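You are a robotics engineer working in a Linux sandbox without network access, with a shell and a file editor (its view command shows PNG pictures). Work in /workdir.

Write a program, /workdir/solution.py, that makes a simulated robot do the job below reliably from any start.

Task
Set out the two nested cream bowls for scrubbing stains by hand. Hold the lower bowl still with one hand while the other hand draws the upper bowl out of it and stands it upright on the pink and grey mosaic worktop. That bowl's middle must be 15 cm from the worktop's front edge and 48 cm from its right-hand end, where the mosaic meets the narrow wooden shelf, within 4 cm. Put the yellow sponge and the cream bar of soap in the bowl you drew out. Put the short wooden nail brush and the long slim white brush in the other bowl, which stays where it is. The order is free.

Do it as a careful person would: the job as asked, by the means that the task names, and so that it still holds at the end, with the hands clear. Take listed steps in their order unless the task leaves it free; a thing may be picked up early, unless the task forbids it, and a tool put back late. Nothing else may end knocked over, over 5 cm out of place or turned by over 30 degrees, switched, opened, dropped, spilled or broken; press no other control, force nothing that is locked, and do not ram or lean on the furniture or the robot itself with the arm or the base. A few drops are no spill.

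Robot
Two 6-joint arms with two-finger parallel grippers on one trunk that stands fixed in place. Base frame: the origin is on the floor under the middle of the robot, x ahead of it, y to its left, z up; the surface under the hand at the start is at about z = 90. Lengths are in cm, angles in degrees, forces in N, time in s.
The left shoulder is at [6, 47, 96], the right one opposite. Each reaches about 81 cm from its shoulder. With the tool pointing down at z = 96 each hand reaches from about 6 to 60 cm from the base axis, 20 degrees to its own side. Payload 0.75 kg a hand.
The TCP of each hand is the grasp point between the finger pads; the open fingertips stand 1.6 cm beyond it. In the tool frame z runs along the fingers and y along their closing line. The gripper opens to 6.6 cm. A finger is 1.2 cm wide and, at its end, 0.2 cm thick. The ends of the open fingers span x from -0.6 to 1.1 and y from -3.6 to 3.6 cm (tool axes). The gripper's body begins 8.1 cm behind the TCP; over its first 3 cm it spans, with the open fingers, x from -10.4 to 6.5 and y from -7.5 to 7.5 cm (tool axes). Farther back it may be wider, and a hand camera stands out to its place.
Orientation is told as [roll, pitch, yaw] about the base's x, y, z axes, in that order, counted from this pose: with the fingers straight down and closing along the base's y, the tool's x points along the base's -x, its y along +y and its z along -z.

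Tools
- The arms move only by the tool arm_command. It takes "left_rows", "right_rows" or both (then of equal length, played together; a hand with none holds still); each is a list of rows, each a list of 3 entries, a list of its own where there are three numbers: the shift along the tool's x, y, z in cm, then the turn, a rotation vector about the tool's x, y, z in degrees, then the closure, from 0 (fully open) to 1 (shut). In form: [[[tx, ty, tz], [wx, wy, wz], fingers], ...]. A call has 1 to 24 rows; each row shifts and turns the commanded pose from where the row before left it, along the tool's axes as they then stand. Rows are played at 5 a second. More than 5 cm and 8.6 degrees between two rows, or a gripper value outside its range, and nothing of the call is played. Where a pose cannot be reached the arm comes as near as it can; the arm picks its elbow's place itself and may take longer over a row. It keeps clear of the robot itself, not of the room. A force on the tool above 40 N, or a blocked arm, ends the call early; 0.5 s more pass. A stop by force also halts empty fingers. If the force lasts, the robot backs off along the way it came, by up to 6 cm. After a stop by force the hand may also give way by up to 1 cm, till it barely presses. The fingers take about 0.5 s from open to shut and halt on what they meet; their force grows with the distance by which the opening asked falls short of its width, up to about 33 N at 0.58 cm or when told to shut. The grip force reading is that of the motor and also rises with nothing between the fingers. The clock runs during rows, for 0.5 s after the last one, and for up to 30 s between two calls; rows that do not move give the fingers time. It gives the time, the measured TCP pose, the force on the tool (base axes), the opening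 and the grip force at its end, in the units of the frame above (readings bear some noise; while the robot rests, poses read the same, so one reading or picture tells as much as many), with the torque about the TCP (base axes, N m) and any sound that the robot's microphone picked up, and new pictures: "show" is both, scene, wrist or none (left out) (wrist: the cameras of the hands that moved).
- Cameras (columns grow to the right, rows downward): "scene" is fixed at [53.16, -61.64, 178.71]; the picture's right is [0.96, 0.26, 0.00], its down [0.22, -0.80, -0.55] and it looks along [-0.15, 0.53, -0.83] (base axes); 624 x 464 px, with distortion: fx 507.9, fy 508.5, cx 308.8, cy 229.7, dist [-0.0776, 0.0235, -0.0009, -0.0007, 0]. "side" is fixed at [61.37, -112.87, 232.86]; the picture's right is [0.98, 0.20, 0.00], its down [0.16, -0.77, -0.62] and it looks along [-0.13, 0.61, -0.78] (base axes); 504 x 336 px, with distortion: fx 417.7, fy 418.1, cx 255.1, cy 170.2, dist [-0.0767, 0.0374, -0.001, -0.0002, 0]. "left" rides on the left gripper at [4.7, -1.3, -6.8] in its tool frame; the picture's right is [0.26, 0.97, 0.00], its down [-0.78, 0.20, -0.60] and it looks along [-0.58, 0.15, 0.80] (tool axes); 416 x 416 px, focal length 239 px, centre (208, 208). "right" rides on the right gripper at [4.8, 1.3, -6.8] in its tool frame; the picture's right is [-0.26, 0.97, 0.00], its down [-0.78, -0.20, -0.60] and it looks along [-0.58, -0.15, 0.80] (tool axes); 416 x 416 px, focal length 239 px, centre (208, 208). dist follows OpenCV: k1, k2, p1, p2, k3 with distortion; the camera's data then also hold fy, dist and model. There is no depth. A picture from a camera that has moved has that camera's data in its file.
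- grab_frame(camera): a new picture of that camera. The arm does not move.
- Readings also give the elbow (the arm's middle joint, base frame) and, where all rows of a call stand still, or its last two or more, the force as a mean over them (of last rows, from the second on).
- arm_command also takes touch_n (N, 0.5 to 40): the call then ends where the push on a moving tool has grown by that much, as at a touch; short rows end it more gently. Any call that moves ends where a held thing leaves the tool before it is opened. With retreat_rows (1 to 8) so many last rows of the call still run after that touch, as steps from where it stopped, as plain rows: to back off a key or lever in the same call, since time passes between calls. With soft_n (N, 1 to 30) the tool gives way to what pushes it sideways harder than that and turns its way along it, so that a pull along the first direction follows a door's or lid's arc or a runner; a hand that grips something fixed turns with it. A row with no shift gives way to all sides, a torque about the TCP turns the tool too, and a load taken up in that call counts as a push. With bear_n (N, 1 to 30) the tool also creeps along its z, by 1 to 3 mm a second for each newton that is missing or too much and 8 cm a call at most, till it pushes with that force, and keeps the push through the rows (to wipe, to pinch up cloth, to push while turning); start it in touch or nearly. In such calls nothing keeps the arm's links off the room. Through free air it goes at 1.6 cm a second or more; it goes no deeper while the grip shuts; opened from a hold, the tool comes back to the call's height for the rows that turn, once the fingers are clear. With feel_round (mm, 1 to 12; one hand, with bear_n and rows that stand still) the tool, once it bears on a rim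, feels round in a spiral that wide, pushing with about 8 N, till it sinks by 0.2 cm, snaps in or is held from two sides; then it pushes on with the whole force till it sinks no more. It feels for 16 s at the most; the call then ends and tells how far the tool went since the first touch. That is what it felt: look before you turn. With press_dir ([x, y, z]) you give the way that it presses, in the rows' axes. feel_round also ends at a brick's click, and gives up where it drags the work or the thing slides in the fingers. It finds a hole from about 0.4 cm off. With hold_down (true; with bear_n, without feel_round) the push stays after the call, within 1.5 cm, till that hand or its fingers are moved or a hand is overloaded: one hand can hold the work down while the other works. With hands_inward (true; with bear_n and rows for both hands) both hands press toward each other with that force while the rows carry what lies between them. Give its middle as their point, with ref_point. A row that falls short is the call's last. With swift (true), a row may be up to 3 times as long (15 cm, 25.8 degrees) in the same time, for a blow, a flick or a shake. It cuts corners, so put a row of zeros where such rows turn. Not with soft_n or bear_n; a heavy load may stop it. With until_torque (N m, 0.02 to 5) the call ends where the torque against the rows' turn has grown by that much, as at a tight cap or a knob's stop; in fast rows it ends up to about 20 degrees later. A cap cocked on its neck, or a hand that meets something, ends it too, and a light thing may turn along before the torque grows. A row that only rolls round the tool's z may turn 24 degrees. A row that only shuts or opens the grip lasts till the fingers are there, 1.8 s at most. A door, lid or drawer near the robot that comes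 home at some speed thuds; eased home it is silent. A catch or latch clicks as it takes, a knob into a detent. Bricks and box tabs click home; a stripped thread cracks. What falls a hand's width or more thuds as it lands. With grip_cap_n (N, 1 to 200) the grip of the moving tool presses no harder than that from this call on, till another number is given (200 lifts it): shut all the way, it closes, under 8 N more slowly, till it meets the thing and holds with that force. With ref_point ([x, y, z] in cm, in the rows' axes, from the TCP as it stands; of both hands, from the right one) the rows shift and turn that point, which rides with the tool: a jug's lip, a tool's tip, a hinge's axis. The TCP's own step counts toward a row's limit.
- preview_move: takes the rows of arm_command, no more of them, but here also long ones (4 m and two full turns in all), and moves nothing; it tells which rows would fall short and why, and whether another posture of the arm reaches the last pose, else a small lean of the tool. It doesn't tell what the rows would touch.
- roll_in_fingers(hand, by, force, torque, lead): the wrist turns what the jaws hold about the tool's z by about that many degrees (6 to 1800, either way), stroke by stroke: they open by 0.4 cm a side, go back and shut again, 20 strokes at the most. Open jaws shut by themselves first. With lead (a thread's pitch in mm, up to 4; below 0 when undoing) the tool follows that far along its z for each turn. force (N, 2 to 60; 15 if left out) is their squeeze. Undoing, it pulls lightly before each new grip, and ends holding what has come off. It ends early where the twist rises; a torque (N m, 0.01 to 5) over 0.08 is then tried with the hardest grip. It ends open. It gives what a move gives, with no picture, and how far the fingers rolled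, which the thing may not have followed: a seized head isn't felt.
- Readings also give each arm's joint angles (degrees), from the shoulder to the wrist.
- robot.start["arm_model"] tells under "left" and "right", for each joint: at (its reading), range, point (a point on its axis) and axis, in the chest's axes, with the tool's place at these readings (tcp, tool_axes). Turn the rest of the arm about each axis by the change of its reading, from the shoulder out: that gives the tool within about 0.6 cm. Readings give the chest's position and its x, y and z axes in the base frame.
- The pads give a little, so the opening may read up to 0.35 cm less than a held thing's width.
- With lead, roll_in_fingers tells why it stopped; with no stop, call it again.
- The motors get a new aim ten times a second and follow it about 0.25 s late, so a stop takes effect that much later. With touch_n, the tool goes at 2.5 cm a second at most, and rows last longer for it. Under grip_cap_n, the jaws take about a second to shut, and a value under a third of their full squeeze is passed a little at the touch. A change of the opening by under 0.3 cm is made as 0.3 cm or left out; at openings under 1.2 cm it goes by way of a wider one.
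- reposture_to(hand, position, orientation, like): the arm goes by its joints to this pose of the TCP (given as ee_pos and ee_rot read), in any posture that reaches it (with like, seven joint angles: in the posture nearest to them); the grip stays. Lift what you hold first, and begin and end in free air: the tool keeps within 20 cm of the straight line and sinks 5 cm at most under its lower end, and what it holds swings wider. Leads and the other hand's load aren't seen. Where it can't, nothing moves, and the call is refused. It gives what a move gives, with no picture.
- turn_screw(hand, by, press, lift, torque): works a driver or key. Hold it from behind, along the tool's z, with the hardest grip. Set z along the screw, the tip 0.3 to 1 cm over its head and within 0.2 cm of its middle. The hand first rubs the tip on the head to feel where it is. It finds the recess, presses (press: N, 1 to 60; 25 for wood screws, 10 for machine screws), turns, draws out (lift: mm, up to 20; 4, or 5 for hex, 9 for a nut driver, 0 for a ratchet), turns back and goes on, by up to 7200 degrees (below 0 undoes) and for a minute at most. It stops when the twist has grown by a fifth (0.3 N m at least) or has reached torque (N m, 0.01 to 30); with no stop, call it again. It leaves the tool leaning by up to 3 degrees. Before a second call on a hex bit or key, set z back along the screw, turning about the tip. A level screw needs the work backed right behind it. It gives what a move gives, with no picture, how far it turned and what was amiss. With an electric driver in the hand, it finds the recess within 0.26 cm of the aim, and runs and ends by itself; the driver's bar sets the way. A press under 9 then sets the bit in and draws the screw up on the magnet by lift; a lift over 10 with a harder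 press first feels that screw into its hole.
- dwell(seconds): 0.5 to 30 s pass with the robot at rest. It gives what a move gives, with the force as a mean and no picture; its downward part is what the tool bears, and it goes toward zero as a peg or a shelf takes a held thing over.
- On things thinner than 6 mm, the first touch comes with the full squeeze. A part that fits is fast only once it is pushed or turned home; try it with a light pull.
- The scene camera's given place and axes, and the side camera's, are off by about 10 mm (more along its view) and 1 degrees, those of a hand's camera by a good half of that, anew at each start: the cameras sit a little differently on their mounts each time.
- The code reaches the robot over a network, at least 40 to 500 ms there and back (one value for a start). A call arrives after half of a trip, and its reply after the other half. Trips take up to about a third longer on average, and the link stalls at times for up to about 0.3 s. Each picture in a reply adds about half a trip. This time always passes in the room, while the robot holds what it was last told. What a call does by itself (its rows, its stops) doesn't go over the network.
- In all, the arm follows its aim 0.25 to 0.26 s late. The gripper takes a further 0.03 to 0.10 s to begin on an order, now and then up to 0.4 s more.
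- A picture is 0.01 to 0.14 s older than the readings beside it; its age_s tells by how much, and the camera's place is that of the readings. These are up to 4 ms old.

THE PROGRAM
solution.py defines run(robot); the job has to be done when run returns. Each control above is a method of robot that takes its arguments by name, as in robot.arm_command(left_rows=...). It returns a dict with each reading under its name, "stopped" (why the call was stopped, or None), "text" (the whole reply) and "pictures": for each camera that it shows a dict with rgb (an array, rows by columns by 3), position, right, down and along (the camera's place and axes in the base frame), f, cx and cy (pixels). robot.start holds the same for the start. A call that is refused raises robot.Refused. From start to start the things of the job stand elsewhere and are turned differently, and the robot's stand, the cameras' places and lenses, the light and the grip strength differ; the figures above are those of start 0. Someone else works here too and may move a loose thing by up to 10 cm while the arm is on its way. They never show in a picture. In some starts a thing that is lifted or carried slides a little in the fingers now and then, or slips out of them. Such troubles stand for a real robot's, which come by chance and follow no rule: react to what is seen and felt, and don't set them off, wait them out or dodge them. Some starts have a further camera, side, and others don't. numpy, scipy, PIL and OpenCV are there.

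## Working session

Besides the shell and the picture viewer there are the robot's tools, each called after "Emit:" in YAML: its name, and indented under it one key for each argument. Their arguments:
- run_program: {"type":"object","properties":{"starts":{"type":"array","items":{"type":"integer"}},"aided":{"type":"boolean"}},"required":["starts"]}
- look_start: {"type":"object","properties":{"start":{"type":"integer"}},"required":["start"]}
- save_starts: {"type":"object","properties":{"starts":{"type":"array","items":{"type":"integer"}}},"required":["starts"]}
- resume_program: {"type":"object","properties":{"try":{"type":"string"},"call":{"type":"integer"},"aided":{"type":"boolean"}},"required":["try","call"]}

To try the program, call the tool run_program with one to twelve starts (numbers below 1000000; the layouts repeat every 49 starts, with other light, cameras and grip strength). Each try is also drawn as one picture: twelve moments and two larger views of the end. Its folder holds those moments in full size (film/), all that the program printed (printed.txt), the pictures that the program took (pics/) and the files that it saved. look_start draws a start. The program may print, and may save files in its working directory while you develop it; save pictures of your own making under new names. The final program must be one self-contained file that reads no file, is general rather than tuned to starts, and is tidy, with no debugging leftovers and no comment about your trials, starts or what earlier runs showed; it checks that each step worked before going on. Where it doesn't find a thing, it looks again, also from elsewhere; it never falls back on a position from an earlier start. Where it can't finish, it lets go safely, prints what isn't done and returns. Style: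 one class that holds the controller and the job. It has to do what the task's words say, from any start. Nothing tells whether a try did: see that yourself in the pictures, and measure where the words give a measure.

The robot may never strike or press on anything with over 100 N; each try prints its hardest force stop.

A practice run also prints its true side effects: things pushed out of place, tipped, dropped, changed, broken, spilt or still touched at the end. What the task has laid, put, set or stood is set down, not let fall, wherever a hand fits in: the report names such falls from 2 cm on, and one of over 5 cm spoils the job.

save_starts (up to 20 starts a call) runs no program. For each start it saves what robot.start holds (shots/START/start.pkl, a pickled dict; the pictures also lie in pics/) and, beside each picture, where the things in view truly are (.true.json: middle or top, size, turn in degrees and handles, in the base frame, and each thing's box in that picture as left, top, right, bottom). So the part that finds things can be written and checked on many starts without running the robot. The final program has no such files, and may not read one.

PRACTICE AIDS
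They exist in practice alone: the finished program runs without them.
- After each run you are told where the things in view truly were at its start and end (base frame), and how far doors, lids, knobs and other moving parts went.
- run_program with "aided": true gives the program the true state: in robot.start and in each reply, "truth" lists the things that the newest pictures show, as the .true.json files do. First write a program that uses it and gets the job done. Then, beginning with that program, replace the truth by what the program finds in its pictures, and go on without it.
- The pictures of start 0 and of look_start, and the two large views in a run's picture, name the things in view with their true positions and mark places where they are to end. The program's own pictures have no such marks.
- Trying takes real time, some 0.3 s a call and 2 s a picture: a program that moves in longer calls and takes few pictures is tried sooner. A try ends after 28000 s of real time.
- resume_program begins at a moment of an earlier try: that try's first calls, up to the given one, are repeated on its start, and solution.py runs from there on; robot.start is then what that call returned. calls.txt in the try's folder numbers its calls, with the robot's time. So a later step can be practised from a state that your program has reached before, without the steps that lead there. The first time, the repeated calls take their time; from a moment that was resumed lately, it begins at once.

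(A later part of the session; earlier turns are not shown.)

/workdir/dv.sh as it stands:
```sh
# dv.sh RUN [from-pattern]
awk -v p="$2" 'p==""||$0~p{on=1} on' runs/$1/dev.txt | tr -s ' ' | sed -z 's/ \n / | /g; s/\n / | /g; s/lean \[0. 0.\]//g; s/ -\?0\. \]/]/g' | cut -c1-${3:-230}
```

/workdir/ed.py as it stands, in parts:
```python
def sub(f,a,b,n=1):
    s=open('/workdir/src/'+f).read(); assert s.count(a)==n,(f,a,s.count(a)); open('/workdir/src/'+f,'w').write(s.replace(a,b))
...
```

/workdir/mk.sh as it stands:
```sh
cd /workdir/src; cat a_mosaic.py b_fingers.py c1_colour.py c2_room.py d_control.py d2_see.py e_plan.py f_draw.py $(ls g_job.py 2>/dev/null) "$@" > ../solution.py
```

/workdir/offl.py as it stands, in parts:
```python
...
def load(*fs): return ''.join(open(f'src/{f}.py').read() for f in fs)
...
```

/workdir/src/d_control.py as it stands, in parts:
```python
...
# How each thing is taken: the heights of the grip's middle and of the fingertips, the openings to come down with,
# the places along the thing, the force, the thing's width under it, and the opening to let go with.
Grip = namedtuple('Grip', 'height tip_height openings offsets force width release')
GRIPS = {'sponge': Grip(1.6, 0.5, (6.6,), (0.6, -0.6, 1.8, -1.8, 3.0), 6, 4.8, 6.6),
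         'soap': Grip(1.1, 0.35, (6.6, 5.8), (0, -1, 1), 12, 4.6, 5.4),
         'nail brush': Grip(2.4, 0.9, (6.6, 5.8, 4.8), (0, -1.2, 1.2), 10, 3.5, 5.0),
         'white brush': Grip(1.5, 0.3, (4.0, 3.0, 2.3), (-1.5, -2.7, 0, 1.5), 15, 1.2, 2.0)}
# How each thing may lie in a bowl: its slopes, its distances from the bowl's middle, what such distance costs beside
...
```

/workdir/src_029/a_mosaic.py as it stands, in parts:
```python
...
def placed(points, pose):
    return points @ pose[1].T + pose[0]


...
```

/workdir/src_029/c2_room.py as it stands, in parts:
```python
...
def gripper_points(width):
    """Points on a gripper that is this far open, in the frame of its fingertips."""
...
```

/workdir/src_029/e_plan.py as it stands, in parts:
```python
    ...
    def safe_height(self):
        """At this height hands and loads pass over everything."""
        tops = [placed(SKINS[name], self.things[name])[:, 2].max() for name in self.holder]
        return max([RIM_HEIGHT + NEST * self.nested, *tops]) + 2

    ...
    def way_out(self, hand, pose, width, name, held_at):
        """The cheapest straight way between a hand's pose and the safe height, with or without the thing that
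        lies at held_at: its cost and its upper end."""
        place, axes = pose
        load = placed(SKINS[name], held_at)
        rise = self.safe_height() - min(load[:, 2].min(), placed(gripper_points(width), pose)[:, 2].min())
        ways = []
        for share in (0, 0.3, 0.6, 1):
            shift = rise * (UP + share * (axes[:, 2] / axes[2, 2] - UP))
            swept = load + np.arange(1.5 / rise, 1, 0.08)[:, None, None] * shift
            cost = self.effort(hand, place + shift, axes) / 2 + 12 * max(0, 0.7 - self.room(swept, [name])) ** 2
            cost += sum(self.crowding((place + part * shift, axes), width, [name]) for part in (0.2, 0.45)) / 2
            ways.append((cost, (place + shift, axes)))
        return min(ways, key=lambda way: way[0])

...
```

```bash
cd /workdir && cat src/d2_see.py && cat plan5.py && cat src/x_dev.py && cat ed.py
```

```text
    # ------------------------------------------------------------ keeping track of the things

    def fixed_views(self):
        views = [make_view(self.picture(name), *pose) for name, pose in self.fixed.items()]
        return [hide_furniture(add_colours({**view, 'hidden': np.zeros(view['rgb'].shape[:2], bool)}))
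                for view in views]

    def look_from(self, hand, lookout):
        self.park(hand, lookout)
        return self.look(hand, afresh=True)

    def sightings(self, views=()):
        """Ever more views of the worktop, as the free hands go from one lookout to the next."""
        views = list(views)
        for lookouts in zip(*LOOKOUTS.values()):
            for hand, lookout in zip(HANDS, lookouts):
                if not self.load[hand]:
                    views += self.look_from(hand, lookout)
            yield views + self.fixed_views()

    def covers(self, *without):
        """The parts of all things but these and what lies in them."""
        return [part for name, pose in self.things.items() if not {name, self.holder.get(name)} & set(without)
                for part in parts_at(name, *pose)]

    def fit_stack(self, views, place, slid=(0, 0), play=0.02):
        """Update the nested bowls from their outline near this place. The upper one has slid aside by about slid."""
        def pose_of(numbers):
            return [(np.r_[numbers[:2] + share * numbers[2:], 0], np.eye(3)) for share in (0, 1)]

        numbers, share, _ = fit_outline(views, 'stack', pose_of, [*place[:2], *slid], [1, 1, play, play],
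                                        self.covers(*BOWLS))
        if share > 0.4:
            (lower, axes), (upper, _) = pose_of(numbers)
            self.things.update({'lower bowl': (lower, axes), 'upper bowl': (upper + NEST * UP, axes)})
        return share > 0.4

    def fit_thing(self, name, views, place, yaw, **options):
        """Update a thing on the worktop from its outline near this place and yaw. What lies in it goes with it."""
        place, yaw, share = fit_lying(views, name, place, yaw, self.covers(name), **options)
        if share < 0.4:
            return False
        was, was_axes = self.things.get(name, (place, np.eye(3)))
        if name not in LOPSIDED and heading(yaw) @ was_axes[:, 0] < 0:
            yaw += 180
        self.things[name] = place, turn(UP * yaw)
        self.holder.pop(name, None)
        for content in self.holder:
            if self.holder[content] == name:
                self.things[content] = self.things[content][0] + place - was, self.things[content][1]
        return True

    def recognise(self, name, views, near=None):
        """Update a thing that these views show on the worktop, or near a given place. False if they don't."""
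        if name in BOWLS and self.nested:
            score, place, _ = search(views, 'stack', self.covers(*BOWLS), near)
            return score > 0.35 and self.fit_stack(views, place)
        score, place, yaw = search(views, name, self.covers(name), near)
        slides = np.arange(-4.5, 5, 1.5) if name == 'white brush' else (0,)
        return score > (0.45 if name in self.holder else 0.3) and self.fit_thing(name, views, place, yaw, slides=slides)

    def recognise_bowls(self, views, disturbed):
        """Update the bowls. If the upper one has just been handled, they may be either nested or apart."""
        near = self.things['lower bowl'][0] if 'lower bowl' in self.things else None
        if disturbed:
            covers = self.covers(*BOWLS)
            _, place, _ = search(views, 'lower bowl', covers, near)
            as_stack, as_bowl = (fit_lying(views, kind, place, 0, covers)[2] for kind in ('stack', 'lower bowl'))
            self.nested = as_stack > as_bowl
            self.things.pop('upper bowl', None)
        return self.recognise('lower bowl', views, near) and (self.nested or self.recognise('upper bowl', views))

    def review(self, views=(), bowls_handled=False):
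        """Find everything anew after a step. What shows nowhere, and isn't in a bowl, is lost."""
        missing = set(SIZES)
        for views in self.sightings(views):
            if self.recognise_bowls(views, bowls_handled and not self.holder):
                found = {name for name in SIZES if name in missing and self.recognise(name, views)}
                missing -= found | set(self.holder)
                if missing <= self.lost:
                    break
        else:
            if not self.recognise_bowls(views, False):
                raise RuntimeError('the bowls were not found standing upright')
        self.lost = missing - set(self.holder)
        for name in self.lost:
            self.things.pop(name, None)

    def note_arrival(self, name, bowl, pose):
        """The thing has come to rest in the bowl, about at the pose it had in the hand. It may have tipped a little."""
        def unlike(spot):
            return np.linalg.norm(np.r_[(spot[0] - pose[0])[:2], turn_vector(spot[1] @ pose[1].T) / 10])

        place, axes = min((spot for _, spot in self.spots_in(bowl, name)), key=unlike)
        self.things[name], self.holder[name] = (place + 0.4 * UP, axes), bowl
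        self.lost.discard(name)

    def check_arrival(self, hand, name, bowl):
        """After a thing has left the hand: it is in the bowl if the hand's camera shows it there, or if it left
        over the bowl and shows nowhere else."""
        pose, middle = self.things[name], self.things[bowl][0]
        over = np.linalg.norm((pose[0] - middle)[:2]) < RIM_RADIUS
        if over and any(shows_in_bowl(view, name, pose, middle) for view in self.look(hand)):
            self.note_arrival(name, bowl, pose)
        self.review()
        if over and name in self.lost:
            self.note_arrival(name, bowl, pose)

    def watch_bowl(self, name, views, play=0.02):
        """Update a bowl from a hand's views, or else from the fixed cameras. False if it isn't where it was."""
        views = views or self.fixed_views()
        if not self.nested:
            return self.fit_thing(name, views, self.things[name][0], 0)
        lower, upper = (self.things[bowl][0] for bowl in BOWLS)
        return self.fit_stack(views, lower, (upper - lower)[:2], play)

    def watch(self, name, views, either_way):
        """Update a loose thing from a hand's views, or else from the fixed cameras. False if it has moved."""
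        was, was_axes = self.things[name]
        if not self.fit_thing(name, views or self.fixed_views(), was, turn_vector(was_axes)[2], either_way=either_way):
            return False
        place, axes = self.things[name]
        along, across, _ = (place - was) @ axes
        return np.hypot(along / 1.6, across / 1.2) < 1 and axes[:, 0] @ was_axes[:, 0] > np.cos(np.radians(10))

    def inspect(self, hand, name):
        """Update a slim thing from close above it as well as from the lookouts, which tells its ends apart."""
        place, axes = self.things[name]
        yaw = (turn_vector(axes)[2] - self.facing(hand, place) + 90) % 180 - 90
        close = self.look_from(hand, (place + (self.safe_height() + 2) * UP, 0, yaw))
        self.recognise(name, next(self.sightings(close)), place)

    def survey(self):
        """Learn where the hands truly are, and find all the things."""
        views = []
        for hand in HANDS:
            seen = []
            for lookout in LOOKOUTS[hand][1:]:
                if not seen or self.mount_fit[hand] < 0.85:
                    seen += self.look_from(hand, lookout)
            if not seen:
                raise RuntimeError(f"the {hand} hand's camera doesn't show the worktop")
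            views += seen
        self.review(views)
from offl import *
from multiprocessing import Pool
def one(s):
    j=job(s); j.nested=False; j.things['upper bowl']=(j.choose_goal(),np.eye(3)); out=[s]
    f=j.facing('right',j.things['lower bowl'][0])
    for name,(hand,bowl) in list(ERRANDS.items())[2:]:
        g=j.choose_grasp(hand,name,j.spots_in(bowl,name))
        r=j.release(hand,name,g.grip,j.spots_in(bowl,name))
        A=r.spot[1]; yaw=np.degrees(np.arctan2(A[1,0],A[0,0]))
        mid=r.spot[0]+A[:,2]*SIZES[name][2]/2-j.things[bowl][0]
        rel=(yaw-f+180)%360-180
        if name=='nail brush': rel=(rel+90)%180-90
        out+=[g.cost,rel,mid[2]]; d=r.above[0]-r.pose[0]; load=placed(SKINS[name],r.spot); ex=[np.hypot(*mid[:2]),min(j.room(load+d*p,[name]) for p in np.arange(1.2/d[2],1,.03)),max(j.strain(hand,*p) for p in (r.pose,r.above,g.pose,g.above))]
        j.note_arrival(name,bowl,r.spot)
    return out+ex
if __name__=='__main__':
    R=np.array(Pool(2).map(one,range(40))); np.save('data/plan5_%s.npy'%sys.argv[1],R)
    print('s  nail: cost yaw z   white: cost yaw z'); print(R[np.argsort(-R[:,6])][:int(sys.argv[2])]); print(np.percentile(R,[0,10,50,90,100],axis=0), R.mean(0))


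import pickle
np.set_printoptions(precision=2,suppress=True,linewidth=220)
class Tap:
    """Development only: records every reply."""
    def __init__(s,robot): s.r=robot; s.start=robot.start; s.Refused=robot.Refused; s.log=[('start',{},robot.start)]
    def __getattr__(s,n):
        def f(**k):
            r=getattr(s.r,n)(**k); s.log.append((n,k,r)); return r
        return f
TN={'sponge':('sponge',90),'soap':('soap bar',90),'nail brush':('nail brush',0),'white brush':('stain brush',90)}
def truth(j):
    T=getattr(j,'T',{}); j.T=T
    for _,_,r in j.robot.log[getattr(j,'Tn',0):]:
        L=r.get('truth',[])
        for t in L:
            if t['name']=='mosaic worktop' and 'o' not in T: T['o']=np.array([t['top'][0]-26,t['top'][1]-34,90])
        B=[t for t in L if t['name']=='cereal bowl']
        for t in B: T['lower bowl' if (t['centre']-T['o'])[2]<3.9 and (t['centre']-T['o'])[1]<41 else 'upper bowl']=(t['centre']-T['o'],0,t['tilt'])
        for n,(tn,dy) in TN.items():
            for t in L:
                if t['name']==tn: T[n]=(t['centre']-T['o'],t.get('yaw',0)+dy,t.get('tilt',0))
    j.Tn=len(j.robot.log); return T
def mid(j,n):
    p,A=j.things[n]; return p+A@[.8,0,1.4] if n=='sponge' else p+A[:,2]*(3.4 if n in BOWLS else SIZES[n][2]/2)
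def cmp(j,n):
    T=truth(j)
    if n not in T or n not in j.things: return '%s %s'%(n,j.things[n][0] if n in j.things else None)
    c,y,t=T[n]; A=j.things[n][1]; per=360 if n=='white brush' else 180
    if n in BOWLS: return '%s true %s t%d err %s lean %s'%(n[:5],c,t,mid(j,n)-c,np.degrees(A[:2,2]).round(1))
    return '%s true %s t%d err %s %.0f'%(n,c,t,(mid(j,n)-c)@turn(UP*y),(np.degrees(np.arctan2(A[1,0],A[0,0]))-y+per/2)%per-per/2)
OUT=[]
def say(j,*a): OUT.append(' '.join(map(str,(len(j.robot.log)-1,'%.0fs'%j.reply['clock'],*a))))
def hand(j,h): return '%s %s lag %s w %.2f'%(h[0],j.pose(h)[0],j.lag(h),j.width(h))
def trace(j,name):
    old=getattr(j,name)
    def f(*a,**k):
        r=old(*a,**k); names=[x for x in a if isinstance(x,str)]
        hs=[x for x in names if x in HANDS] or (HANDS if name.endswith(('_bowl','_rim')) else [])
        ns=[x for x in names if x in SHAPES]
        if name=='let_go': ns=[]
        if name.endswith('_bowl') and not ns or name=='find_bowls': ns=BOWLS
        if name=='review': ns=list(j.things); hs=[]
        say(j,name,*names,r if isinstance(r,(bool,np.bool_)) else '',*[hand(j,h) for h in hs],*['\n      '+cmp(j,n) for n in ns]); return r
    setattr(j,name,f)
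_fl=fit_lying
def fit_lying(views,kind,*a,**k):
    r=_fl(views,kind,*a,**k)
    OUT.append('      f %s n%d %.2f'%(kind[:5],len(views),r[2]))
    return r
_se=search
def search(views,kind,*a,**k):
    r=_se(views,kind,*a,**k); OUT.append('      s %s %.2f'%(kind[:5],r[0])); return r
def run(robot):
    j=Job(Tap(robot))
    for n in 'hold_lower_bowl grip_upper_bowl tip_upper_bowl pinch_lower_bowl carry_bowl review let_go watch watch_bowl take lay inspect recover_aim note_arrival shut_on feels_right'.split(): trace(j,n)
    lk=j.look
    def look(h,afresh=False):
        r=lk(h,afresh)
        if not r: say(j,'look',h,False)
        return r
    j.look=look
    try: go(j)
    except Exception:
        import traceback; OUT.append(''.join(l for l in traceback.format_exc().splitlines(True) if not l.startswith('    ') and ', in f' not in l)); print(OUT[-1][-150:])
    finally:
        S=['STOP %d %s %s'%(i,r.get('stopped'),[l[-70:] for l in r['text'].split('\n') if 'out of reach' in l]) for i,(n,k,r) in enumerate(j.robot.log) if r.get('stopped') or 'out of reach' in r.get('text','')]
        OUT.extend(S[:4]+['%d stops'%len(S)])
        pickle.dump(j.robot.log,open('log.pkl','wb')); open('dev.txt','w').write('\n'.join(OUT)+'\n')
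def go(j): j.run()
def sub(f,a,b,n=1):
    s=open('/workdir/src/'+f).read(); assert s.count(a)==n,(f,a,s.count(a)); open('/workdir/src/'+f,'w').write(s.replace(a,b))
def method(f,name,new):
    """Replace a method or function by name."""
    import re
    s=open('/workdir/src/'+f).read(); m=re.search(r'^( *)def %s\(.*?(?=^\1(?:def |# ---|@|class |[A-Z])|\Z)'%name,s,re.S|re.M); assert m,name
    tail=m.group(0)[len(m.group(0).rstrip('\n')):]
    open('/workdir/src/'+f,'w').write(s[:m.start()]+(new.strip('\n')+tail if new.strip() else '')+s[m.end():])
```

```bash
cd /workdir && cp -r src src_033 && time python plan5.py before 5 && python - <<'E'
from ed import *
sub('d_control.py','''# the places along the thing, the force, the thing's width under it, and the opening to let go with.
Grip = namedtuple('Grip', 'height tip_height openings offsets force width release')
GRIPS = {'sponge': Grip(1.6, 0.5, (6.6,), (0.6, -0.6, 1.8, -1.8, 3.0), 6, 4.8, 6.6),
         'soap': Grip(1.1, 0.35, (6.6, 5.8), (0, -1, 1), 12, 4.6, 5.4),
         'nail brush': Grip(2.4, 0.9, (6.6, 5.8, 4.8), (0, -1.2, 1.2), 10, 3.5, 5.0),
         'white brush': Grip(1.5, 0.3, (4.0, 3.0, 2.3), (-1.5, -2.7, 0, 1.5), 15, 1.2, 2.0)}''',
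'''# the places along the thing, the force, the thing's width under it, the opening to let go with, and how far an end
# may sink if the thing swings between the fingers.
Grip = namedtuple('Grip', 'height tip_height openings offsets force width release swing')
GRIPS = {'sponge': Grip(1.6, 0.5, (6.6,), (0.6, -0.6, 1.8, -1.8, 3.0), 6, 4.8, 6.6, 0.5),
         'soap': Grip(1.1, 0.35, (6.6, 5.8), (0, -1, 1), 12, 4.6, 5.4, 1),
         'nail brush': Grip(2.4, 0.9, (6.6, 5.8, 4.8), (0, -1.2, 1.2), 10, 3.5, 5.0, 1.5),
         'white brush': Grip(1.5, 0.3, (4.0, 3.0, 2.3), (-1.5, -2.7, 0, 1.5), 15, 1.2, 2.0, 5)}''')
sub('e_plan.py','''        rise = self.safe_height() - min(load[:, 2].min(), placed(gripper_points(width), pose)[:, 2].min())
''','''        lowest = min(load[:, 2].min() - GRIPS[name].swing, placed(gripper_points(width), pose)[:, 2].min())
        rise = self.safe_height() - lowest
''')
E
sh mk.sh x_dev.py; cat offl.py | head -40; time python plan5.py after 5
```

```text
s  nail: cost yaw z   white: cost yaw z
[[ 27.    9.3 -36.3   3.6   9.   53.7   6.7   1.3   0.6   0.7]
 [ 14.    3.6  -5.3   3.4   8.2 144.7   6.3   2.4   0.3   1. ]
 [ 26.    0.4   5.8   3.4   3.8 155.8   6.2   2.4   0.5   0.6]
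 [ 15.    1.1  -1.9   3.4   3.8 148.1   6.2   2.4   0.5   0.6]
 [ 35.    0.4  -9.2   3.4   3.5 140.8   6.2   2.4   0.4   0.3]]
[[   0.     0.   -78.5    3.4    0.6 -176.3    5.9    1.3    0.3    0. ]
 [   3.9    0.   -53.9    3.4    2.6 -155.7    6.     2.4    0.5    0. ]
 [  19.5    0.1   -1.3    3.4    3.3   23.     6.1    3.2    0.6    0.5]
 [  35.1    1.1   12.3    3.4    3.9  174.4    6.2    4.     0.7    0.8]
 [  39.     9.3   56.3    3.6    9.   179.3    6.7    4.     0.8    1. ]] [19.5  0.6 -6.5  3.4  3.4 19.   6.1  3.3  0.6  0.4]
import pickle,time,sys
from summ2 import truth
def load(*fs): return ''.join(open(f'src/{f}.py').read() for f in fs)
import os
exec(load(*[f for f in('a_mosaic','b_fingers','c1_colour','c2_room','d_control','d2_see','e_plan','f_draw','g_job') if os.path.exists(f'src/{f}.py')]))
np.set_printoptions(precision=1,suppress=True,linewidth=220)
class R: pass
NM={'sponge':('sponge',90),'soap':('soap bar',90),'nail brush':('nail brush',0),'white brush':('stain brush',90),'lower bowl':('lower',0),'upper bowl':('upper',0)}
def job(s):
    r=R(); r.start=pickle.load(open(f'shots/{s}/start.pkl','rb')); j=Job(r); T=truth(s); w=T['mosaic worktop']['top']; j.origin=np.array([w[0]-26,w[1]-34,90])
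    st=r.start
    for h in HANDS:
        m=st['arm_model'][h]; J=np.array([m['point'][1],m['point'][3],m['point'][5],m['tcp']]); j.shoulder[h]=np.array(st['chest position'])+J[0]-j.origin; j.links[h]=np.linalg.norm(np.diff(J,axis=0),axis=1); j.take_aim(h)
        v=j.given_view(st['pictures'][h]); p,A=j.read(h); j.mount[h]={**v,'p':(v['p']-p)@A,'R':A.T@v['R']}
    for n,(tn,dy) in NM.items():
        t=T[tn]; c=np.array(t['centre'])-j.origin; c[2]=2.5*(n=='upper bowl'); j.things[n]=c,turn(UP*(t.get('yaw',0)+dy))
    return j
s  nail: cost yaw z   white: cost yaw z
[[ 27.    9.3 -36.3   3.6  10.2  23.7   6.9   1.3   0.6   0.9]
 [ 14.    3.6  -5.3   3.4   9.2 144.7   6.3   2.4   0.4   1.2]
 [ 18.    0.2 -10.1   3.4   3.5 139.9   6.2   2.4   0.4   0.4]
 [  9.    0.1   8.2   3.4   3.5 158.2   6.2   2.4   0.5   0. ]
 [ 21.    0.    8.8   3.4   3.5 158.8   6.2   2.4   0.5   0. ]]
[[   0.     0.   -74.7    3.4    0.8 -176.3    5.9    1.3    0.3    0. ]
 [   3.9    0.   -52.7    3.4    2.7 -172.2    6.     2.4    0.5    0. ]
 [  19.5    0.2   -2.9    3.4    3.5  116.3    6.1    3.4    0.5    0.4]
 [  35.1    1.1   10.6    3.4    4.1  174.4    6.2    4.     0.7    0.8]
 [  39.     9.3   49.7    3.6   10.2  179.3    6.9    4.     0.7    1.2]] [ 19.5   0.7 -11.8   3.4   3.7  34.7   6.1   3.4   0.5   0.4]
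real	1m40.519s
user	3m17.134s
sys	0m0.317s

real	1m39.255s
user	3m15.529s
sys	0m0.232s
```

Emit:
run_program:
  starts: [150,159,163,109,168,170,171,175,177,180,181,184]
  aided: true

```text
start 150: the program ran to its end; ended at 369 s after 260 calls; force stops 0; side effects: none; picture: runs/033_start150/film.png
truly, at the start (base frame, cm): cereal bowl middle [43.6, -1.0, 93.4], turned -90.0 degrees; cereal bowl middle [43.6, -1.0, 95.9], turned -108.0 degrees; mosaic worktop top [54.0, 4.0, 90.0], turned -90.0 degrees; nail brush middle [46.3, -14.1, 91.7], turned 1.0 degrees; stain brush middle [43.4, -23.1, 91.3], turned 78.0 degrees; sponge middle [56.0, 16.5, 91.4]; soap bar middle [42.1, 32.7, 91.0], turned 122.0 degrees
truly, at the end (base frame, cm): cereal bowl middle [43.4, -0.4, 93.4], turned -92.0 degrees; cereal bowl middle [42.0, 18.1, 93.4], turned -111.0 degrees; mosaic worktop top [54.0, 4.0, 90.0], turned -90.0 degrees; nail brush middle [43.8, -0.8, 93.6], turned 42.0 degrees; stain brush middle [44.1, 3.7, 95.7], turned 131.0 degrees; sponge middle [42.1, 18.2, 95.2]; soap bar middle [42.1, 18.0, 92.8], turned 29.0 degrees
truly, parts that move: tap lever turns from 0 (shut) to 90 (open) degrees: 0 at the start, 0 to 0 on the way, 0 at the end

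start 159: the program ran to its end; ended at 322 s after 216 calls; force stops 0; side effects: none; picture: runs/033_start159/film.png
truly, at the start (base frame, cm): cereal bowl middle [37.5, -6.0, 93.4], turned -90.0 degrees; cereal bowl middle [37.5, -6.0, 95.9], turned -108.0 degrees; mosaic worktop top [49.0, -1.0, 90.0], turned -90.0 degrees; nail brush middle [31.4, -20.8, 91.7], turned 8.0 degrees; stain brush middle [33.9, -27.8, 91.3], turned 73.0 degrees; sponge middle [51.0, 11.5, 91.4]; soap bar middle [48.5, 27.7, 91.0], turned 7.0 degrees; tap spout middle [70.5, 54.1, 114.8], turned to 0.0 degrees (shut 0.0, open 40.0)
truly, at the end (base frame, cm): cereal bowl middle [37.3, -5.8, 93.4], turned -91.0 degrees; cereal bowl middle [36.6, 13.8, 93.4], turned -114.0 degrees; mosaic worktop top [49.0, -1.0, 90.0], turned -90.0 degrees; nail brush middle [37.1, -6.3, 93.6], turned 163.0 degrees; stain brush middle [41.2, -4.3, 95.7], turned 68.0 degrees; sponge middle [35.9, 14.1, 95.2]; soap bar middle [36.6, 13.8, 92.8], turned 105.0 degrees
truly, parts that move: tap spout turns from 0 (shut) to 40 (open) degrees: 0 at the start, 0 to 0 on the way, 0 at the end

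start 163: the program ran to its end; ended at 362 s after 208 calls; force stops 0; side effects: none; picture: runs/033_start163/film.png
truly, at the start (base frame, cm): cereal bowl middle [43.3, -6.0, 93.4], turned -90.0 degrees; cereal bowl middle [43.3, -6.0, 95.9], turned -108.0 degrees; mosaic worktop top [54.0, -1.0, 90.0], turned -90.0 degrees; nail brush middle [43.9, -20.7, 91.7], turned 14.0 degrees; stain brush middle [36.3, -30.3, 91.3], turned -77.0 degrees; sponge middle [56.0, 11.5, 91.4]; soap bar middle [55.6, 28.4, 91.0], turned 3.0 degrees
truly, at the end (base frame, cm): cereal bowl middle [43.4, -5.8, 93.4], turned -93.0 degrees; cereal bowl middle [41.8, 13.4, 93.4], turned -105.0 degrees; mosaic worktop top [54.0, -1.0, 90.0], turned -90.0 degrees; nail brush middle [42.9, -5.6, 93.5], turned 58.0 degrees; stain brush middle [45.6, -3.7, 96.1], turned 170.0 degrees; sponge middle [41.8, 13.4, 95.3]; soap bar middle [41.9, 13.3, 92.8], turned -76.0 degrees
truly, parts that move: tap lever turns from 0 (shut) to 90 (open) degrees: 0 at the start, 0 to 0 on the way, 0 at the end

start 109: the program ran to its end; ended at 418 s after 217 calls; force stops 0; side effects: none; picture: runs/033_start109/film.png
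truly, at the start (base frame, cm): cereal bowl middle [37.1, -6.0, 93.4], turned -90.0 degrees; cereal bowl middle [37.1, -6.0, 95.9], turned -108.0 degrees; mosaic worktop top [49.0, -1.0, 90.0], turned -90.0 degrees; nail brush middle [51.4, -23.4, 91.7], turned -95.0 degrees; stain brush middle [31.9, -21.9, 91.3], turned 89.0 degrees; sponge middle [51.0, 11.5, 91.4]; soap bar middle [42.6, 28.2, 91.0], turned 171.0 degrees; tap spout middle [70.5, 54.1, 114.8], turned to 0.0 degrees (shut 0.0, open 40.0)
truly, at the end (base frame, cm): cereal bowl middle [36.6, -5.2, 93.4], turned -91.0 degrees; cereal bowl middle [36.2, 13.7, 93.4], turned -110.0 degrees; mosaic worktop top [49.0, -1.0, 90.0], turned -90.0 degrees; nail brush middle [36.5, -5.9, 93.6], turned 178.0 degrees; stain brush middle [39.9, -2.9, 95.7], turned 85.0 degrees; sponge middle [35.6, 13.7, 95.2]; soap bar middle [36.3, 13.6, 92.8], turned 105.0 degrees
truly, parts that move: tap spout turns from 0 (shut) to 40 (open) degrees: 0 at the start, 0 to 0 on the way, 0 at the end

start 168: the program ran to its end; ended at 343 s after 237 calls; force stops 0; side effects: none; picture: runs/033_start168/film.png
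truly, at the start (base frame, cm): cereal bowl middle [38.9, -6.0, 93.4], turned -90.0 degrees; cereal bowl middle [38.9, -6.0, 95.9], turned -108.0 degrees; mosaic worktop top [49.0, -1.0, 90.0], turned -90.0 degrees; nail brush middle [42.0, -31.8, 91.7], turned -160.0 degrees; stain brush middle [30.8, -28.8, 91.2], turned 26.0 degrees; sponge middle [51.0, 11.5, 91.4]; soap bar middle [50.3, 30.1, 91.0], turned -107.0 degrees; tap spout middle [70.5, 54.1, 114.8], turned to 0.0 degrees (shut 0.0, open 40.0)
truly, at the end (base frame, cm): cereal bowl middle [38.9, -5.7, 93.4], turned -90.0 degrees; cereal bowl middle [36.6, 13.4, 93.4], turned -108.0 degrees; mosaic worktop top [49.0, -1.0, 90.0], turned -90.0 degrees; nail brush middle [39.4, -6.1, 93.6], turned -138.0 degrees; stain brush middle [40.7, -3.6, 96.0], turned 89.0 degrees; sponge middle [35.9, 12.9, 95.2]; soap bar middle [36.6, 13.5, 92.8], turned 150.0 degrees; soap box lid middle [65.5, -46.2, 90.4], turned -90.0 degrees
truly, parts that move: tap spout turns from 0 (shut) to 40 (open) degrees: 0 at the start, 0 to 0 on the way, 0 at the end; tap lever turns from 0 (shut) to 90 (open) degrees: 0 at the start, 0 to 0 on the way, 0 at the end

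start 170: the program ran to its end; ended at 568 s after 379 calls; force stops 0; side effects: none; picture: runs/033_start170/film.png
truly, at the start (base frame, cm): cereal bowl middle [37.8, -1.0, 93.4], turned -90.0 degrees; cereal bowl middle [37.8, -1.0, 95.9], turned -108.0 degrees; mosaic worktop top [49.0, 4.0, 90.0], turned -90.0 degrees; nail brush middle [39.5, -16.2, 91.7], turned 171.0 degrees; stain brush middle [35.9, -23.3, 91.3], turned 100.0 degrees; sponge middle [51.0, 16.5, 91.4]; soap bar middle [30.4, 33.2, 91.0], turned 23.0 degrees
truly, at the end (base frame, cm): cereal bowl middle [37.6, -0.8, 93.4], turned -93.0 degrees; cereal bowl middle [36.6, 18.7, 93.4], turned -113.0 degrees; mosaic worktop top [49.0, 4.0, 90.0], turned -90.0 degrees; nail brush middle [38.0, -1.2, 93.6], turned -136.0 degrees; stain brush middle [38.5, 3.7, 95.8], turned 138.0 degrees; sponge middle [36.1, 19.0, 95.2]; soap bar middle [36.7, 18.6, 92.8], turned 106.0 degrees
truly, parts that move: tap lever turns from 0 (shut) to 90 (open) degrees: 0 at the start, 0 to 0 on the way, 0 at the end; tap spout turns from 0 (shut) to 40 (open) degrees: 0 at the start, 0 to 0 on the way, 0 at the end

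start 171: the program ran to its end; ended at 341 s after 214 calls; force stops 0; side effects: none; picture: runs/033_start171/film.png
truly, at the start (base frame, cm): cereal bowl middle [37.3, -6.0, 93.4], turned -90.0 degrees; cereal bowl middle [37.3, -6.0, 95.9], turned -108.0 degrees; mosaic worktop top [49.0, -1.0, 90.0], turned -90.0 degrees; nail brush middle [49.7, -29.9, 91.7], turned -40.0 degrees; stain brush middle [32.2, -31.6, 91.3], turned 73.0 degrees; sponge middle [51.0, 11.5, 91.4]; soap bar middle [42.6, 27.5, 91.0], turned -90.0 degrees; tap spout middle [70.5, 54.1, 114.8], turned to 0.0 degrees (shut 0.0, open 40.0)
truly, at the end (base frame, cm): cereal bowl middle [37.1, -5.6, 93.4], turned -90.0 degrees; cereal bowl middle [36.3, 13.7, 93.4], turned -109.0 degrees; mosaic worktop top [49.0, -1.0, 90.0], turned -90.0 degrees; nail brush middle [37.7, -5.9, 93.6], turned 59.0 degrees; stain brush middle [36.8, -1.5, 95.7], turned 149.0 degrees; sponge middle [36.0, 14.5, 95.2]; soap bar middle [36.4, 13.8, 92.8], turned -150.0 degrees; soap box lid middle [65.5, -46.2, 90.4], turned -90.0 degrees
truly, parts that move: tap spout turns from 0 (shut) to 40 (open) degrees: 0 at the start, 0 to 0 on the way, 0 at the end; tap lever turns from 0 (shut) to 90 (open) degrees: 0 at the start, 0 to 0 on the way, 0 at the end

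start 175: the program ran to its end; ended at 339 s after 240 calls; force stops 0; side effects: none; picture: runs/033_start175/film.png
truly, at the start (base frame, cm): cereal bowl middle [44.0, -11.0, 93.4], turned -90.0 degrees; cereal bowl middle [44.0, -11.0, 95.9], turned -108.0 degrees; mosaic worktop top [54.0, -6.0, 90.0], turned -90.0 degrees; nail brush middle [58.3, -28.6, 91.7], turned -3.0 degrees; stain brush middle [31.9, -32.7, 91.3], turned 18.0 degrees; sponge middle [56.0, 6.5, 91.4]; soap bar middle [50.8, 21.8, 91.0], turned -82.0 degrees
truly, at the end (base frame, cm): cereal bowl middle [44.3, -10.4, 93.4], turned -89.0 degrees; cereal bowl middle [41.7, 8.2, 93.4], turned -107.0 degrees; mosaic worktop top [54.0, -6.0, 90.0], turned -90.0 degrees; nail brush middle [44.7, -10.8, 93.6], turned 44.0 degrees; stain brush middle [45.6, -8.5, 96.2], turned 74.0 degrees; sponge middle [41.1, 8.1, 95.2]
truly, parts that move: tap lever turns from 0 (shut) to 90 (open) degrees: 0 at the start, 0 to 0 on the way, 0 at the end; tap spout turns from 0 (shut) to 40 (open) degrees: 0 at the start, 0 to 0 on the way, 0 at the end

start 177: the program ran to its end; ended at 387 s after 255 calls; force stops 0; side effects: none; picture: runs/033_start177/film.png
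truly, at the start (base frame, cm): cereal bowl middle [42.0, -6.0, 93.4], turned -90.0 degrees; cereal bowl middle [42.0, -6.0, 95.9], turned -108.0 degrees; mosaic worktop top [54.0, -1.0, 90.0], turned -90.0 degrees; nail brush middle [43.8, -21.0, 91.7], turned 0.0 degrees; stain brush middle [44.7, -31.9, 91.3], turned 93.0 degrees; sponge middle [56.0, 11.5, 91.4]; soap bar middle [49.7, 29.9, 91.0], turned -172.0 degrees
truly, at the end (base frame, cm): cereal bowl middle [42.4, -5.6, 93.4], turned -89.0 degrees; cereal bowl middle [41.7, 13.8, 93.4], turned -106.0 degrees; mosaic worktop top [54.0, -1.0, 90.0], turned -90.0 degrees; nail brush middle [42.9, -5.9, 93.6], turned 45.0 degrees; stain brush middle [43.7, -3.9, 96.3], turned 83.0 degrees; sponge middle [41.7, 14.0, 95.2]; soap bar middle [41.7, 13.7, 92.8], turned -150.0 degrees
truly, parts that move: tap lever turns from 0 (shut) to 90 (open) degrees: 0 at the start, 0 to 0 on the way, 0 at the end; tap spout turns from 0 (shut) to 40 (open) degrees: 0 at the start, 0 to 0 on the way, 0 at the end

start 180: the program ran to its end; ended at 331 s after 212 calls; force stops 0; side effects: none; picture: runs/033_start180/film.png
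truly, at the start (base frame, cm): cereal bowl middle [38.2, -6.0, 93.4], turned -90.0 degrees; cereal bowl middle [38.2, -6.0, 95.9], turned -108.0 degrees; mosaic worktop top [49.0, -1.0, 90.0], turned -90.0 degrees; nail brush middle [53.2, -22.3, 91.7], turned 163.0 degrees; stain brush middle [32.3, -26.5, 91.3], turned 177.0 degrees; sponge middle [51.0, 11.5, 91.4]; soap bar middle [36.0, 27.9, 91.0], turned 157.0 degrees; tap spout middle [70.5, 54.1, 114.8], turned to 0.0 degrees (shut 0.0, open 40.0)
truly, at the end (base frame, cm): cereal bowl middle [38.0, -5.6, 93.4], turned -90.0 degrees; cereal bowl middle [37.3, 12.8, 93.4], turned -108.0 degrees; mosaic worktop top [49.0, -1.0, 90.0], turned -90.0 degrees; nail brush middle [37.9, -6.1, 93.5], turned -138.0 degrees; stain brush middle [34.1, -5.5, 96.1], turned -43.0 degrees; sponge middle [36.8, 13.6, 95.2]; soap bar middle [37.4, 12.6, 92.8], turned -121.0 degrees; soap box lid middle [65.5, -46.2, 90.4], turned -90.0 degrees
truly, parts that move: tap spout turns from 0 (shut) to 40 (open) degrees: 0 at the start, 0 to 0 on the way, 0 at the end

start 181: the program ran to its end; ended at 318 s after 225 calls; force stops 0; side effects: none; picture: runs/033_start181/film.png
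truly, at the start (base frame, cm): cereal bowl middle [37.5, -6.0, 93.4], turned -90.0 degrees; cereal bowl middle [37.5, -6.0, 95.9], turned -108.0 degrees; mosaic worktop top [49.0, -1.0, 90.0], turned -90.0 degrees; nail brush middle [47.7, -27.0, 91.7], turned -165.0 degrees; stain brush middle [31.2, -32.8, 91.3], turned -75.0 degrees; sponge middle [51.0, 11.5, 91.4]; soap bar middle [39.6, 29.5, 91.0], turned -26.0 degrees
truly, at the end (base frame, cm): cereal bowl middle [37.5, -5.9, 93.4], turned -92.0 degrees; cereal bowl middle [36.3, 13.7, 93.4], turned -109.0 degrees; mosaic worktop top [49.0, -1.0, 90.0], turned -90.0 degrees; nail brush middle [37.5, -6.4, 93.5], turned -164.0 degrees; stain brush middle [33.7, -6.8, 96.1], turned -20.0 degrees; sponge middle [36.6, 13.8, 95.2]; soap bar middle [36.4, 13.6, 92.8], turned 91.0 degrees; soap box lid middle [65.5, -46.2, 90.4], turned -90.0 degrees
truly, parts that move: tap lever turns from 0 (shut) to 90 (open) degrees: 0 at the start, 0 to 0 on the way, 0 at the end; tap spout turns from 0 (shut) to 40 (open) degrees: 0 at the start, 0 to 0 on the way, 0 at the end

start 184: the program ran to its end; ended at 583 s after 370 calls; force stops 0; side effects: nail brush was dropped, not set down; nail brush was let fall 7 cm into its place; picture: runs/033_start184/film.png
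truly, at the start (base frame, cm): cereal bowl middle [41.6, -1.0, 93.4], turned -90.0 degrees; cereal bowl middle [41.6, -1.0, 95.9], turned -108.0 degrees; mosaic worktop top [54.0, 4.0, 90.0], turned -90.0 degrees; nail brush middle [55.8, -9.2, 91.7], turned -82.0 degrees; stain brush middle [43.0, -20.3, 91.3], turned 155.0 degrees; sponge middle [56.0, 16.5, 91.4]; soap bar middle [44.0, 34.8, 91.0], turned 40.0 degrees
truly, at the end (base frame, cm): cereal bowl middle [41.6, -0.7, 93.4], turned -91.0 degrees; cereal bowl middle [41.2, 18.5, 93.4], turned -111.0 degrees; mosaic worktop top [54.0, 4.0, 90.0], turned -90.0 degrees; nail brush middle [64.6, -14.3, 91.7], turned -119.0 degrees; stain brush middle [43.0, 1.8, 95.5], turned 139.0 degrees; sponge middle [41.3, 18.5, 95.2]; soap bar middle [41.2, 18.4, 92.8], turned 31.0 degrees
truly, parts that move: tap lever turns from 0 (shut) to 90 (open) degrees: 0 at the start, 0 to 0 on the way, 0 at the end; tap spout turns from 0 (shut) to 40 (open) degrees: 0 at the start, 0 to 0 on the way, 0 at the end
Not done: the nail brush is not in the lower bowl
```

```bash
cd /workdir && cat runs/033_start184/printed.txt; sh dv.sh 033_start184 2>/dev/null | cut -c1-200 | tail -150
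```

```text
Not done: the nail brush is not in the lower bowl
 s stack 1.09 | s spong 1.72 | f spong n6 0.94 | s soap 1.89 | f soap n6 0.83 | s nail 1.61 | f nail n6 0.90 | s white 0.62 | f white n6 0.65
10 12s review | lower true [13.6 29. 3.4] t0 err [ 0.04 -0.03]  | upper true [13.6 29. 5.9] t0 err [ 0.04 -0.07]  | sponge true [28. 46.5 1.4] t0 err [ 0.05 0.05] 0 | soap true [16. 64.8 1. ] t0 err [
13 22s watch_bowl lower bowl True l [ 7.9 58.02 21.51] lag [-0.03 0.12 0.27] w 6.61 r [17.57 17.96 12.34] lag [-0.16 -0.19 -0.32] w 1.47 | lower true [13.6 29. 3.4] t0 err [-0.12 0.01] 
16 26s watch_bowl lower bowl True l [ 7.9 58.01 21.6 ] lag [-0.03 0.11 0.36] w 6.61 r [16.65 20.46 7.81] lag [ 0.23 -0.02 0.19] w 1.47 | lower true [13.6 29. 3.4] t0 err [-0.08 0.05] 
26 38s watch_bowl lower bowl True l [ 7.9 58.01 21.73] lag [-0.03 0.12 0.49] w 6.61 r [16.3 21.65 7.23] lag [-0.04 -0.09 -0.14] w 1.47 | lower true [13.6 29.1 3.4] t0 err [-0.12 0.04] 
40 56s hold_lower_bowl True l [ 7.87 58.05 21.89] lag [-0.06 0.15 0.65] w 6.61 r [16.1 21.64 6.35] lag [-0.13 -0.25] w 1.47 | lower true [13.6 29.1 3.4] t0 err [-0.12 0.04]  | upper true [13.4 29.5 5.
44 61s watch_bowl upper bowl True l [ 9.81 36.17 10.75] lag [0.05 0.11 0.55] w 2.59 r [16.15 21.66 6.33] lag [-0.08 -0.23 -0.02] w 1.50 | upper true [13.4 29.5 5.9] t0 err [-0.13 -0.3] 
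51 71s grip_upper_bowl True l [10.12 35.4 7.69] lag [0.21 0.11 0.28] w 0.32 r [16.23 21.68 6.32] lag [-0. -0.21 -0.03] w 1.47 | lower true [13.5 29.1 3.4] t0 err [-0.02 0.04]  | upper true [13.2 29.4 
52 74s tip_upper_bowl l [ 9.59 35.52 8.13] lag [-0.26 0.06 -0.62] w 0.32 r [16.21 21.73 6.34] lag [-0.02 -0.16 -0.01] w 1.50 | lower true [13.5 29.2 3.4] t0 err [-0.02 -0.06]  | upper true [12.9 29.5 
57 80s pinch_lower_bowl True l [ 9.58 35.59 8.25] lag [-0.26 0.13 -0.49] w 0.32 r [15.82 22.63 5.96] lag [-0.07 -0.14 0.06] w 0.77 | lower true [13.6 29.2 3.4] t1 err [-0.14 -0.]  | upper true [12.9 2
66 95s carry_bowl l [10.33 54.48 5.08] lag [ 0.03 0.03 -0.01] w 0.32 r [15.88 22.55 5.88] lag [-0.01 -0.22 -0.02] w 0.73 | lower true [13.6 29.2 3.5] t2 err [-0.14 -0. -0.1 ]  | upper true [13.2 48.5 
67 97s let_go left l [10.38 54.38 5.03] lag [ 0.07 -0.06 -0.06] w 2.62
69 100s let_go right r [15.87 22.57 5.86] lag [-0.02 -0.2 -0.04] w 1.65 | s lower 1.14 | f stack n4 0.56 | f lower n4 0.85 | s lower 1.14 | f lower n4 0.85 | s upper 1.21 | f upper n4 0.88 | s spong 1
76 108s review | lower true [13.6 29.3 3.4] t0 err [ 0.01 -0.09]  | sponge true [28. 46.5 1.4] t0 err [ 0.05 0.08] 0 | soap true [16. 64.8 1. ] t0 err [0.09 0.06] -1 | nail brush true [27.8 20.8 1.7] 
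78 116s watch soap True | soap true [16. 64.8 1. ] t0 err [0.04 0.12] 0 | f soap n1 1.00
81 120s watch soap True | soap true [16. 64.8 1. ] t0 err [0.08 0.11] -0
84 127s shut_on left soap True l [15.78 64.64 0.24] lag [-0.2 -0.27 0.02] w 4.55 | soap true [15.9 64.7 1. ] t0 err [ 0.09 -0.03] -0
84 127s feels_right left soap True l [15.78 64.64 0.24] lag [-0.2 -0.27 0.02] w 4.55 | soap true [15.9 64.7 1. ] t0 err [ 0.09 -0.03] -0
85 129s take left soap True l [15.73 64.88 9.74] lag [-0.13 0.09 -0.41] w 4.55 | soap true [15.8 64.9 10.5] t2 err [ 0.03 0.05 -0.11] 1 | f upper n1 0.90
87 132s watch_bowl upper bowl True l [12.87 48.52 10.25] lag [ 0.02 0.29 -0.08] w 4.55 r [ 4.68 3.89 19.94] lag [-0.08 -0.11 0.02] w 6.61 | upper true [13.2 48.5 3.4] t0 err [-0.11 -0.1] 
102 152s let_go left l [13.21 48.32 1.98] lag [-0.04 -0.18 0.65] w 5.35
104 158s shut_on left soap False l [13.04 48.47 10.47] lag [-0.05 0.07 0.32] w 0.00 | soap true [13.2 48.4 2.8] t1 err [-0. 0.07 -0.19] -1
105 160s let_go left l [13.04 48.45 10.51] lag [-0.05 0.06 0.36] w 6.61
105 160s lay left soap upper bowl l [13.04 48.45 10.51] lag [-0.05 0.06 0.36] w 6.61 | soap true [13.2 48.4 2.8] t1 err [-0. 0.07 -0.19] -1 | upper true [13.2 48.5 3.4] t0 err [-0.11 -0.1] 
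106 160s note_arrival soap upper bowl | soap true [13.2 48.4 2.8] t1 err [ 0.05 0.09 -0.09] -1 | upper true [13.2 48.5 3.4] t0 err [-0.11 -0.1]  | s lower 1.09 | f lower n4 0.89 | s upper 1.23 | f upp
112 165s review | lower true [13.6 29.3 3.4] t0 err [-0.03 -0.09]  | sponge true [28. 46.5 1.4] t0 err [ 0.04 0.07] 0 | soap true [13.2 48.4 2.8] t1 err [-0.01 0.11 -0.09] -1 | nail brush true [27.8 2
114 173s watch sponge True | sponge true [28. 46.5 1.4] t0 err [ 0.07 0.02] 0 | f spong n1 0.99
117 177s watch sponge True | sponge true [28. 46.5 1.4] t0 err [ 0.1 0.02] 1
123 189s shut_on left sponge True l [27.99 48.06 0.83] lag [-0.06 0.01 0.47] w 4.65 | sponge true [28.1 46.4 1.4] t0 err [ 0.2 0.12] 1
123 189s feels_right left sponge True l [27.99 48.06 0.83] lag [-0.06 0.01 0.47] w 4.65 | sponge true [28.1 46.4 1.4] t0 err [ 0.2 0.12] 1
124 192s take left sponge True l [27.83 55.9 9.75] lag [ 0.02 -0.05 -0.37] w 4.65 | sponge true [27.8 54.2 10.3] t0 err [ 0.16 -0.05 0.05] 1 | f upper n1 0.97
126 197s watch_bowl upper bowl True l [10.31 47.06 10.21] lag [-0.12 0.06 -0.02] w 4.65 r [ 4.93 3.88 20.27] lag [-0.18 -0.22 0.28] w 6.61 | upper true [13.2 48.5 3.4] t0 err [-0.06 -0.11] 
137 211s let_go left l [11.78 47.68 4.71] lag [0.01 0.11 0.1 ] w 6.54
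139 219s shut_on left sponge False l [11.58 47.53 11.73] lag [-0.06 0. 0.23] w 0.00 | sponge true [13.3 48.5 5.2] t0 err [-0.11 0.13 -0.05] -60
140 221s let_go left l [11.56 47.51 11.77] lag [-0.07 -0.02 0.27] w 6.58
140 221s lay left sponge upper bowl l [11.56 47.51 11.77] lag [-0.07 -0.02 0.27] w 6.58 | sponge true [13.3 48.5 5.2] t0 err [-0.11 0.13 -0.05] -60 | upper true [13.2 48.5 3.4] t0 err [-0.06 -0.11] 
141 221s note_arrival sponge upper bowl | sponge true [13.3 48.5 5.2] t0 err [-0.16 0.25 0.7 ] -60 | upper true [13.2 48.5 3.4] t0 err [-0.06 -0.11]  | s lower 1.13 | f lower n4 0.89 | s upper 1.00 | 
147 226s review | lower true [13.6 29.3 3.4] t0 err [ 0. -0.09]  | sponge true [13.3 48.5 5.2] t0 err [-0.19 0.27 0.7 ] -60 | soap true [13.2 48.4 2.8] t1 err [ 0. 0.09 -0.09] -1 | nail brush true [27
149 235s watch nail brush True | nail brush true [27.8 20.8 1.7] t0 err [ 0.21 -0.12] -0 | f nail n1 1.00
152 240s watch nail brush True | nail brush true [27.8 20.8 1.7] t0 err [ 0.1 -0.09] -0
155 247s shut_on right nail brush True r [27.86 21.35 1.32] lag [ 0.15 -0.33 0.32] w 3.60 | nail brush true [27.9 20.8 1.7] t0 err [ 0.09 -0.19] -0
155 247s feels_right right nail brush True r [27.86 21.35 1.32] lag [ 0.15 -0.33 0.32] w 3.60 | nail brush true [27.9 20.8 1.7] t0 err [ 0.09 -0.19] -0
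157 254s let_go right r [26.87 14.16 12.82] lag [ 0. 0. -0.02] w 6.58
157 254s take right nail brush False r [26.87 14.16 12.82] lag [ 0. 0. -0.02] w 6.58 | nail brush true [36.6 15.7 1.7] t180 err [ 6.57 -7.46 11.47] 35 | s lower 1.12 | f lower n4 0.86 | s upper 1.02 |
181 288s review | lower true [13.6 29.3 3.4] t0 err [-0.06 -0.14]  | sponge true [13.3 48.5 5.2] t0 err [-0.19 0.28 0.7 ] -60 | soap true [13.2 48.4 2.8] t1 err [ 0.01 0.09 -0.09] -1 | white brush tru
205 326s review | lower true [13.6 29.3 3.4] t0 err [-0.07 -0.14]  | sponge true [13.3 48.5 5.2] t0 err [-0.19 0.28 0.7 ] -60 | soap true [13.2 48.4 2.8] t1 err [ 0.01 0.09 -0.09] -1 | white brush tru
229 362s review | lower true [13.6 29.3 3.4] t0 err [-0.06 -0.15]  | sponge true [13.3 48.5 5.2] t0 err [-0.19 0.27 0.7 ] -60 | soap true [13.2 48.4 2.8] t1 err [ 0.01 0.09 -0.09] -1 | white brush tru
253 399s review | lower true [13.6 29.3 3.4] t0 err [-0.06 -0.15]  | sponge true [13.3 48.5 5.2] t0 err [-0.19 0.27 0.7 ] -60 | soap true [13.2 48.4 2.8] t1 err [ 0.01 0.09 -0.09] -1 | white brush tru
277 435s review | lower true [13.6 29.3 3.4] t0 err [-0.06 -0.15]  | sponge true [13.3 48.5 5.2] t0 err [-0.19 0.27 0.7 ] -60 | soap true [13.2 48.4 2.8] t1 err [ 0.01 0.09 -0.09] -1 | white brush tru
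301 472s review | lower true [13.6 29.3 3.4] t0 err [-0.05 -0.16]  | sponge true [13.3 48.5 5.2] t0 err [-0.2 0.28 0.7 ] -60 | soap true [13.2 48.4 2.8] t1 err [ 0.01 0.1 -0.09] -1 | white brush true 
325 508s review | lower true [13.6 29.3 3.4] t0 err [-0.07 -0.14]  | sponge true [13.3 48.5 5.2] t0 err [-0.19 0.28 0.7 ] -60 | soap true [13.2 48.4 2.8] t1 err [ 0.01 0.09 -0.09] -1 | white brush tru
333 520s inspect right white brush r [ 5.04 3.94 20.31] lag [ 0.16 -0.06 0.22] w 6.58 | white brush true [15. 9.7 1.3] t0 err [0.05 0.15] -0 | f white n1 0.64
335 528s watch white brush True | white brush true [15. 9.7 1.3] t0 err [0.07 0.15] -0 | f white n1 0.88
338 533s watch white brush True | white brush true [15. 9.7 1.3] t0 err [0.07 0.1] -1
342 540s shut_on right white brush True r [15.42 11.3 0.19] lag [0.13 0.08 0.57] w 1.01 | white brush true [15. 9.7 1.3] t1 err [0.07 0.09] -2
342 540s feels_right right white brush True r [15.42 11.3 0.19] lag [0.13 0.08 0.57] w 1.01 | white brush true [15. 9.7 1.3] t1 err [0.07 0.09] -2
343 544s take right white brush True r [15.21 11.11 16.22] lag [-0.28 -0.16 0.2 ] w 1.01 | white brush true [14.7 9.4 17.3] t1 err [-0.06 0.06 -0.18] -2 | f lower n1 0.94
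345 547s watch_bowl lower bowl True l [ 7.86 58.04 20.67] lag [-0.15 -0.03 -0.2 ] w 6.58 r [12.52 28.2 20.31] lag [-0.23 -0.33 0.43] w 1.01 | lower true [13.6 29.3 3.4] t0 err [-0.02 -0.25] 
358 565s let_go right r [15.79 33.32 5.54] lag [0. 0.13 1.16] w 2.03
360 571s shut_on right white brush False r [12.51 28.5 19.89] lag [-0.32 0.04 0.23] w 0.00 | white brush true [15. 31.8 5.5] t35 err [0.14 0.31 0.21] 11
361 573s let_go right r [12.5 28.47 20.01] lag [-0.34 0.01 0.34] w 6.58
361 573s lay right white brush lower bowl r [12.5 28.47 20.01] lag [-0.34 0.01 0.34] w 6.58 | white brush true [15. 31.8 5.5] t35 err [0.14 0.31 0.21] 11 | lower true [13.6 29.3 3.4] t0 err [-0.02 -0.
362 573s note_arrival white brush lower bowl | white brush true [15. 31.8 5.5] t35 err [0.31 0.21 0.52] 11 | lower true [13.6 29.3 3.4] t0 err [-0.02 -0.25]  | s lower 1.11 | f lower n4 0.87 | s upper
368 579s review | lower true [13.6 29.3 3.4] t0 err [ 0.01 -0.07]  | sponge true [13.3 48.5 5.2] t0 err [-0.16 0.24 0.7 ] -60 | soap true [13.2 48.4 2.8] t1 err [ 0.02 0.05 -0.09] -1 | white brush tru
STOP 156 stopped in row 14 (right hand): the held thing left the tool; the commanded pose is now the measured one []
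1 stops
```

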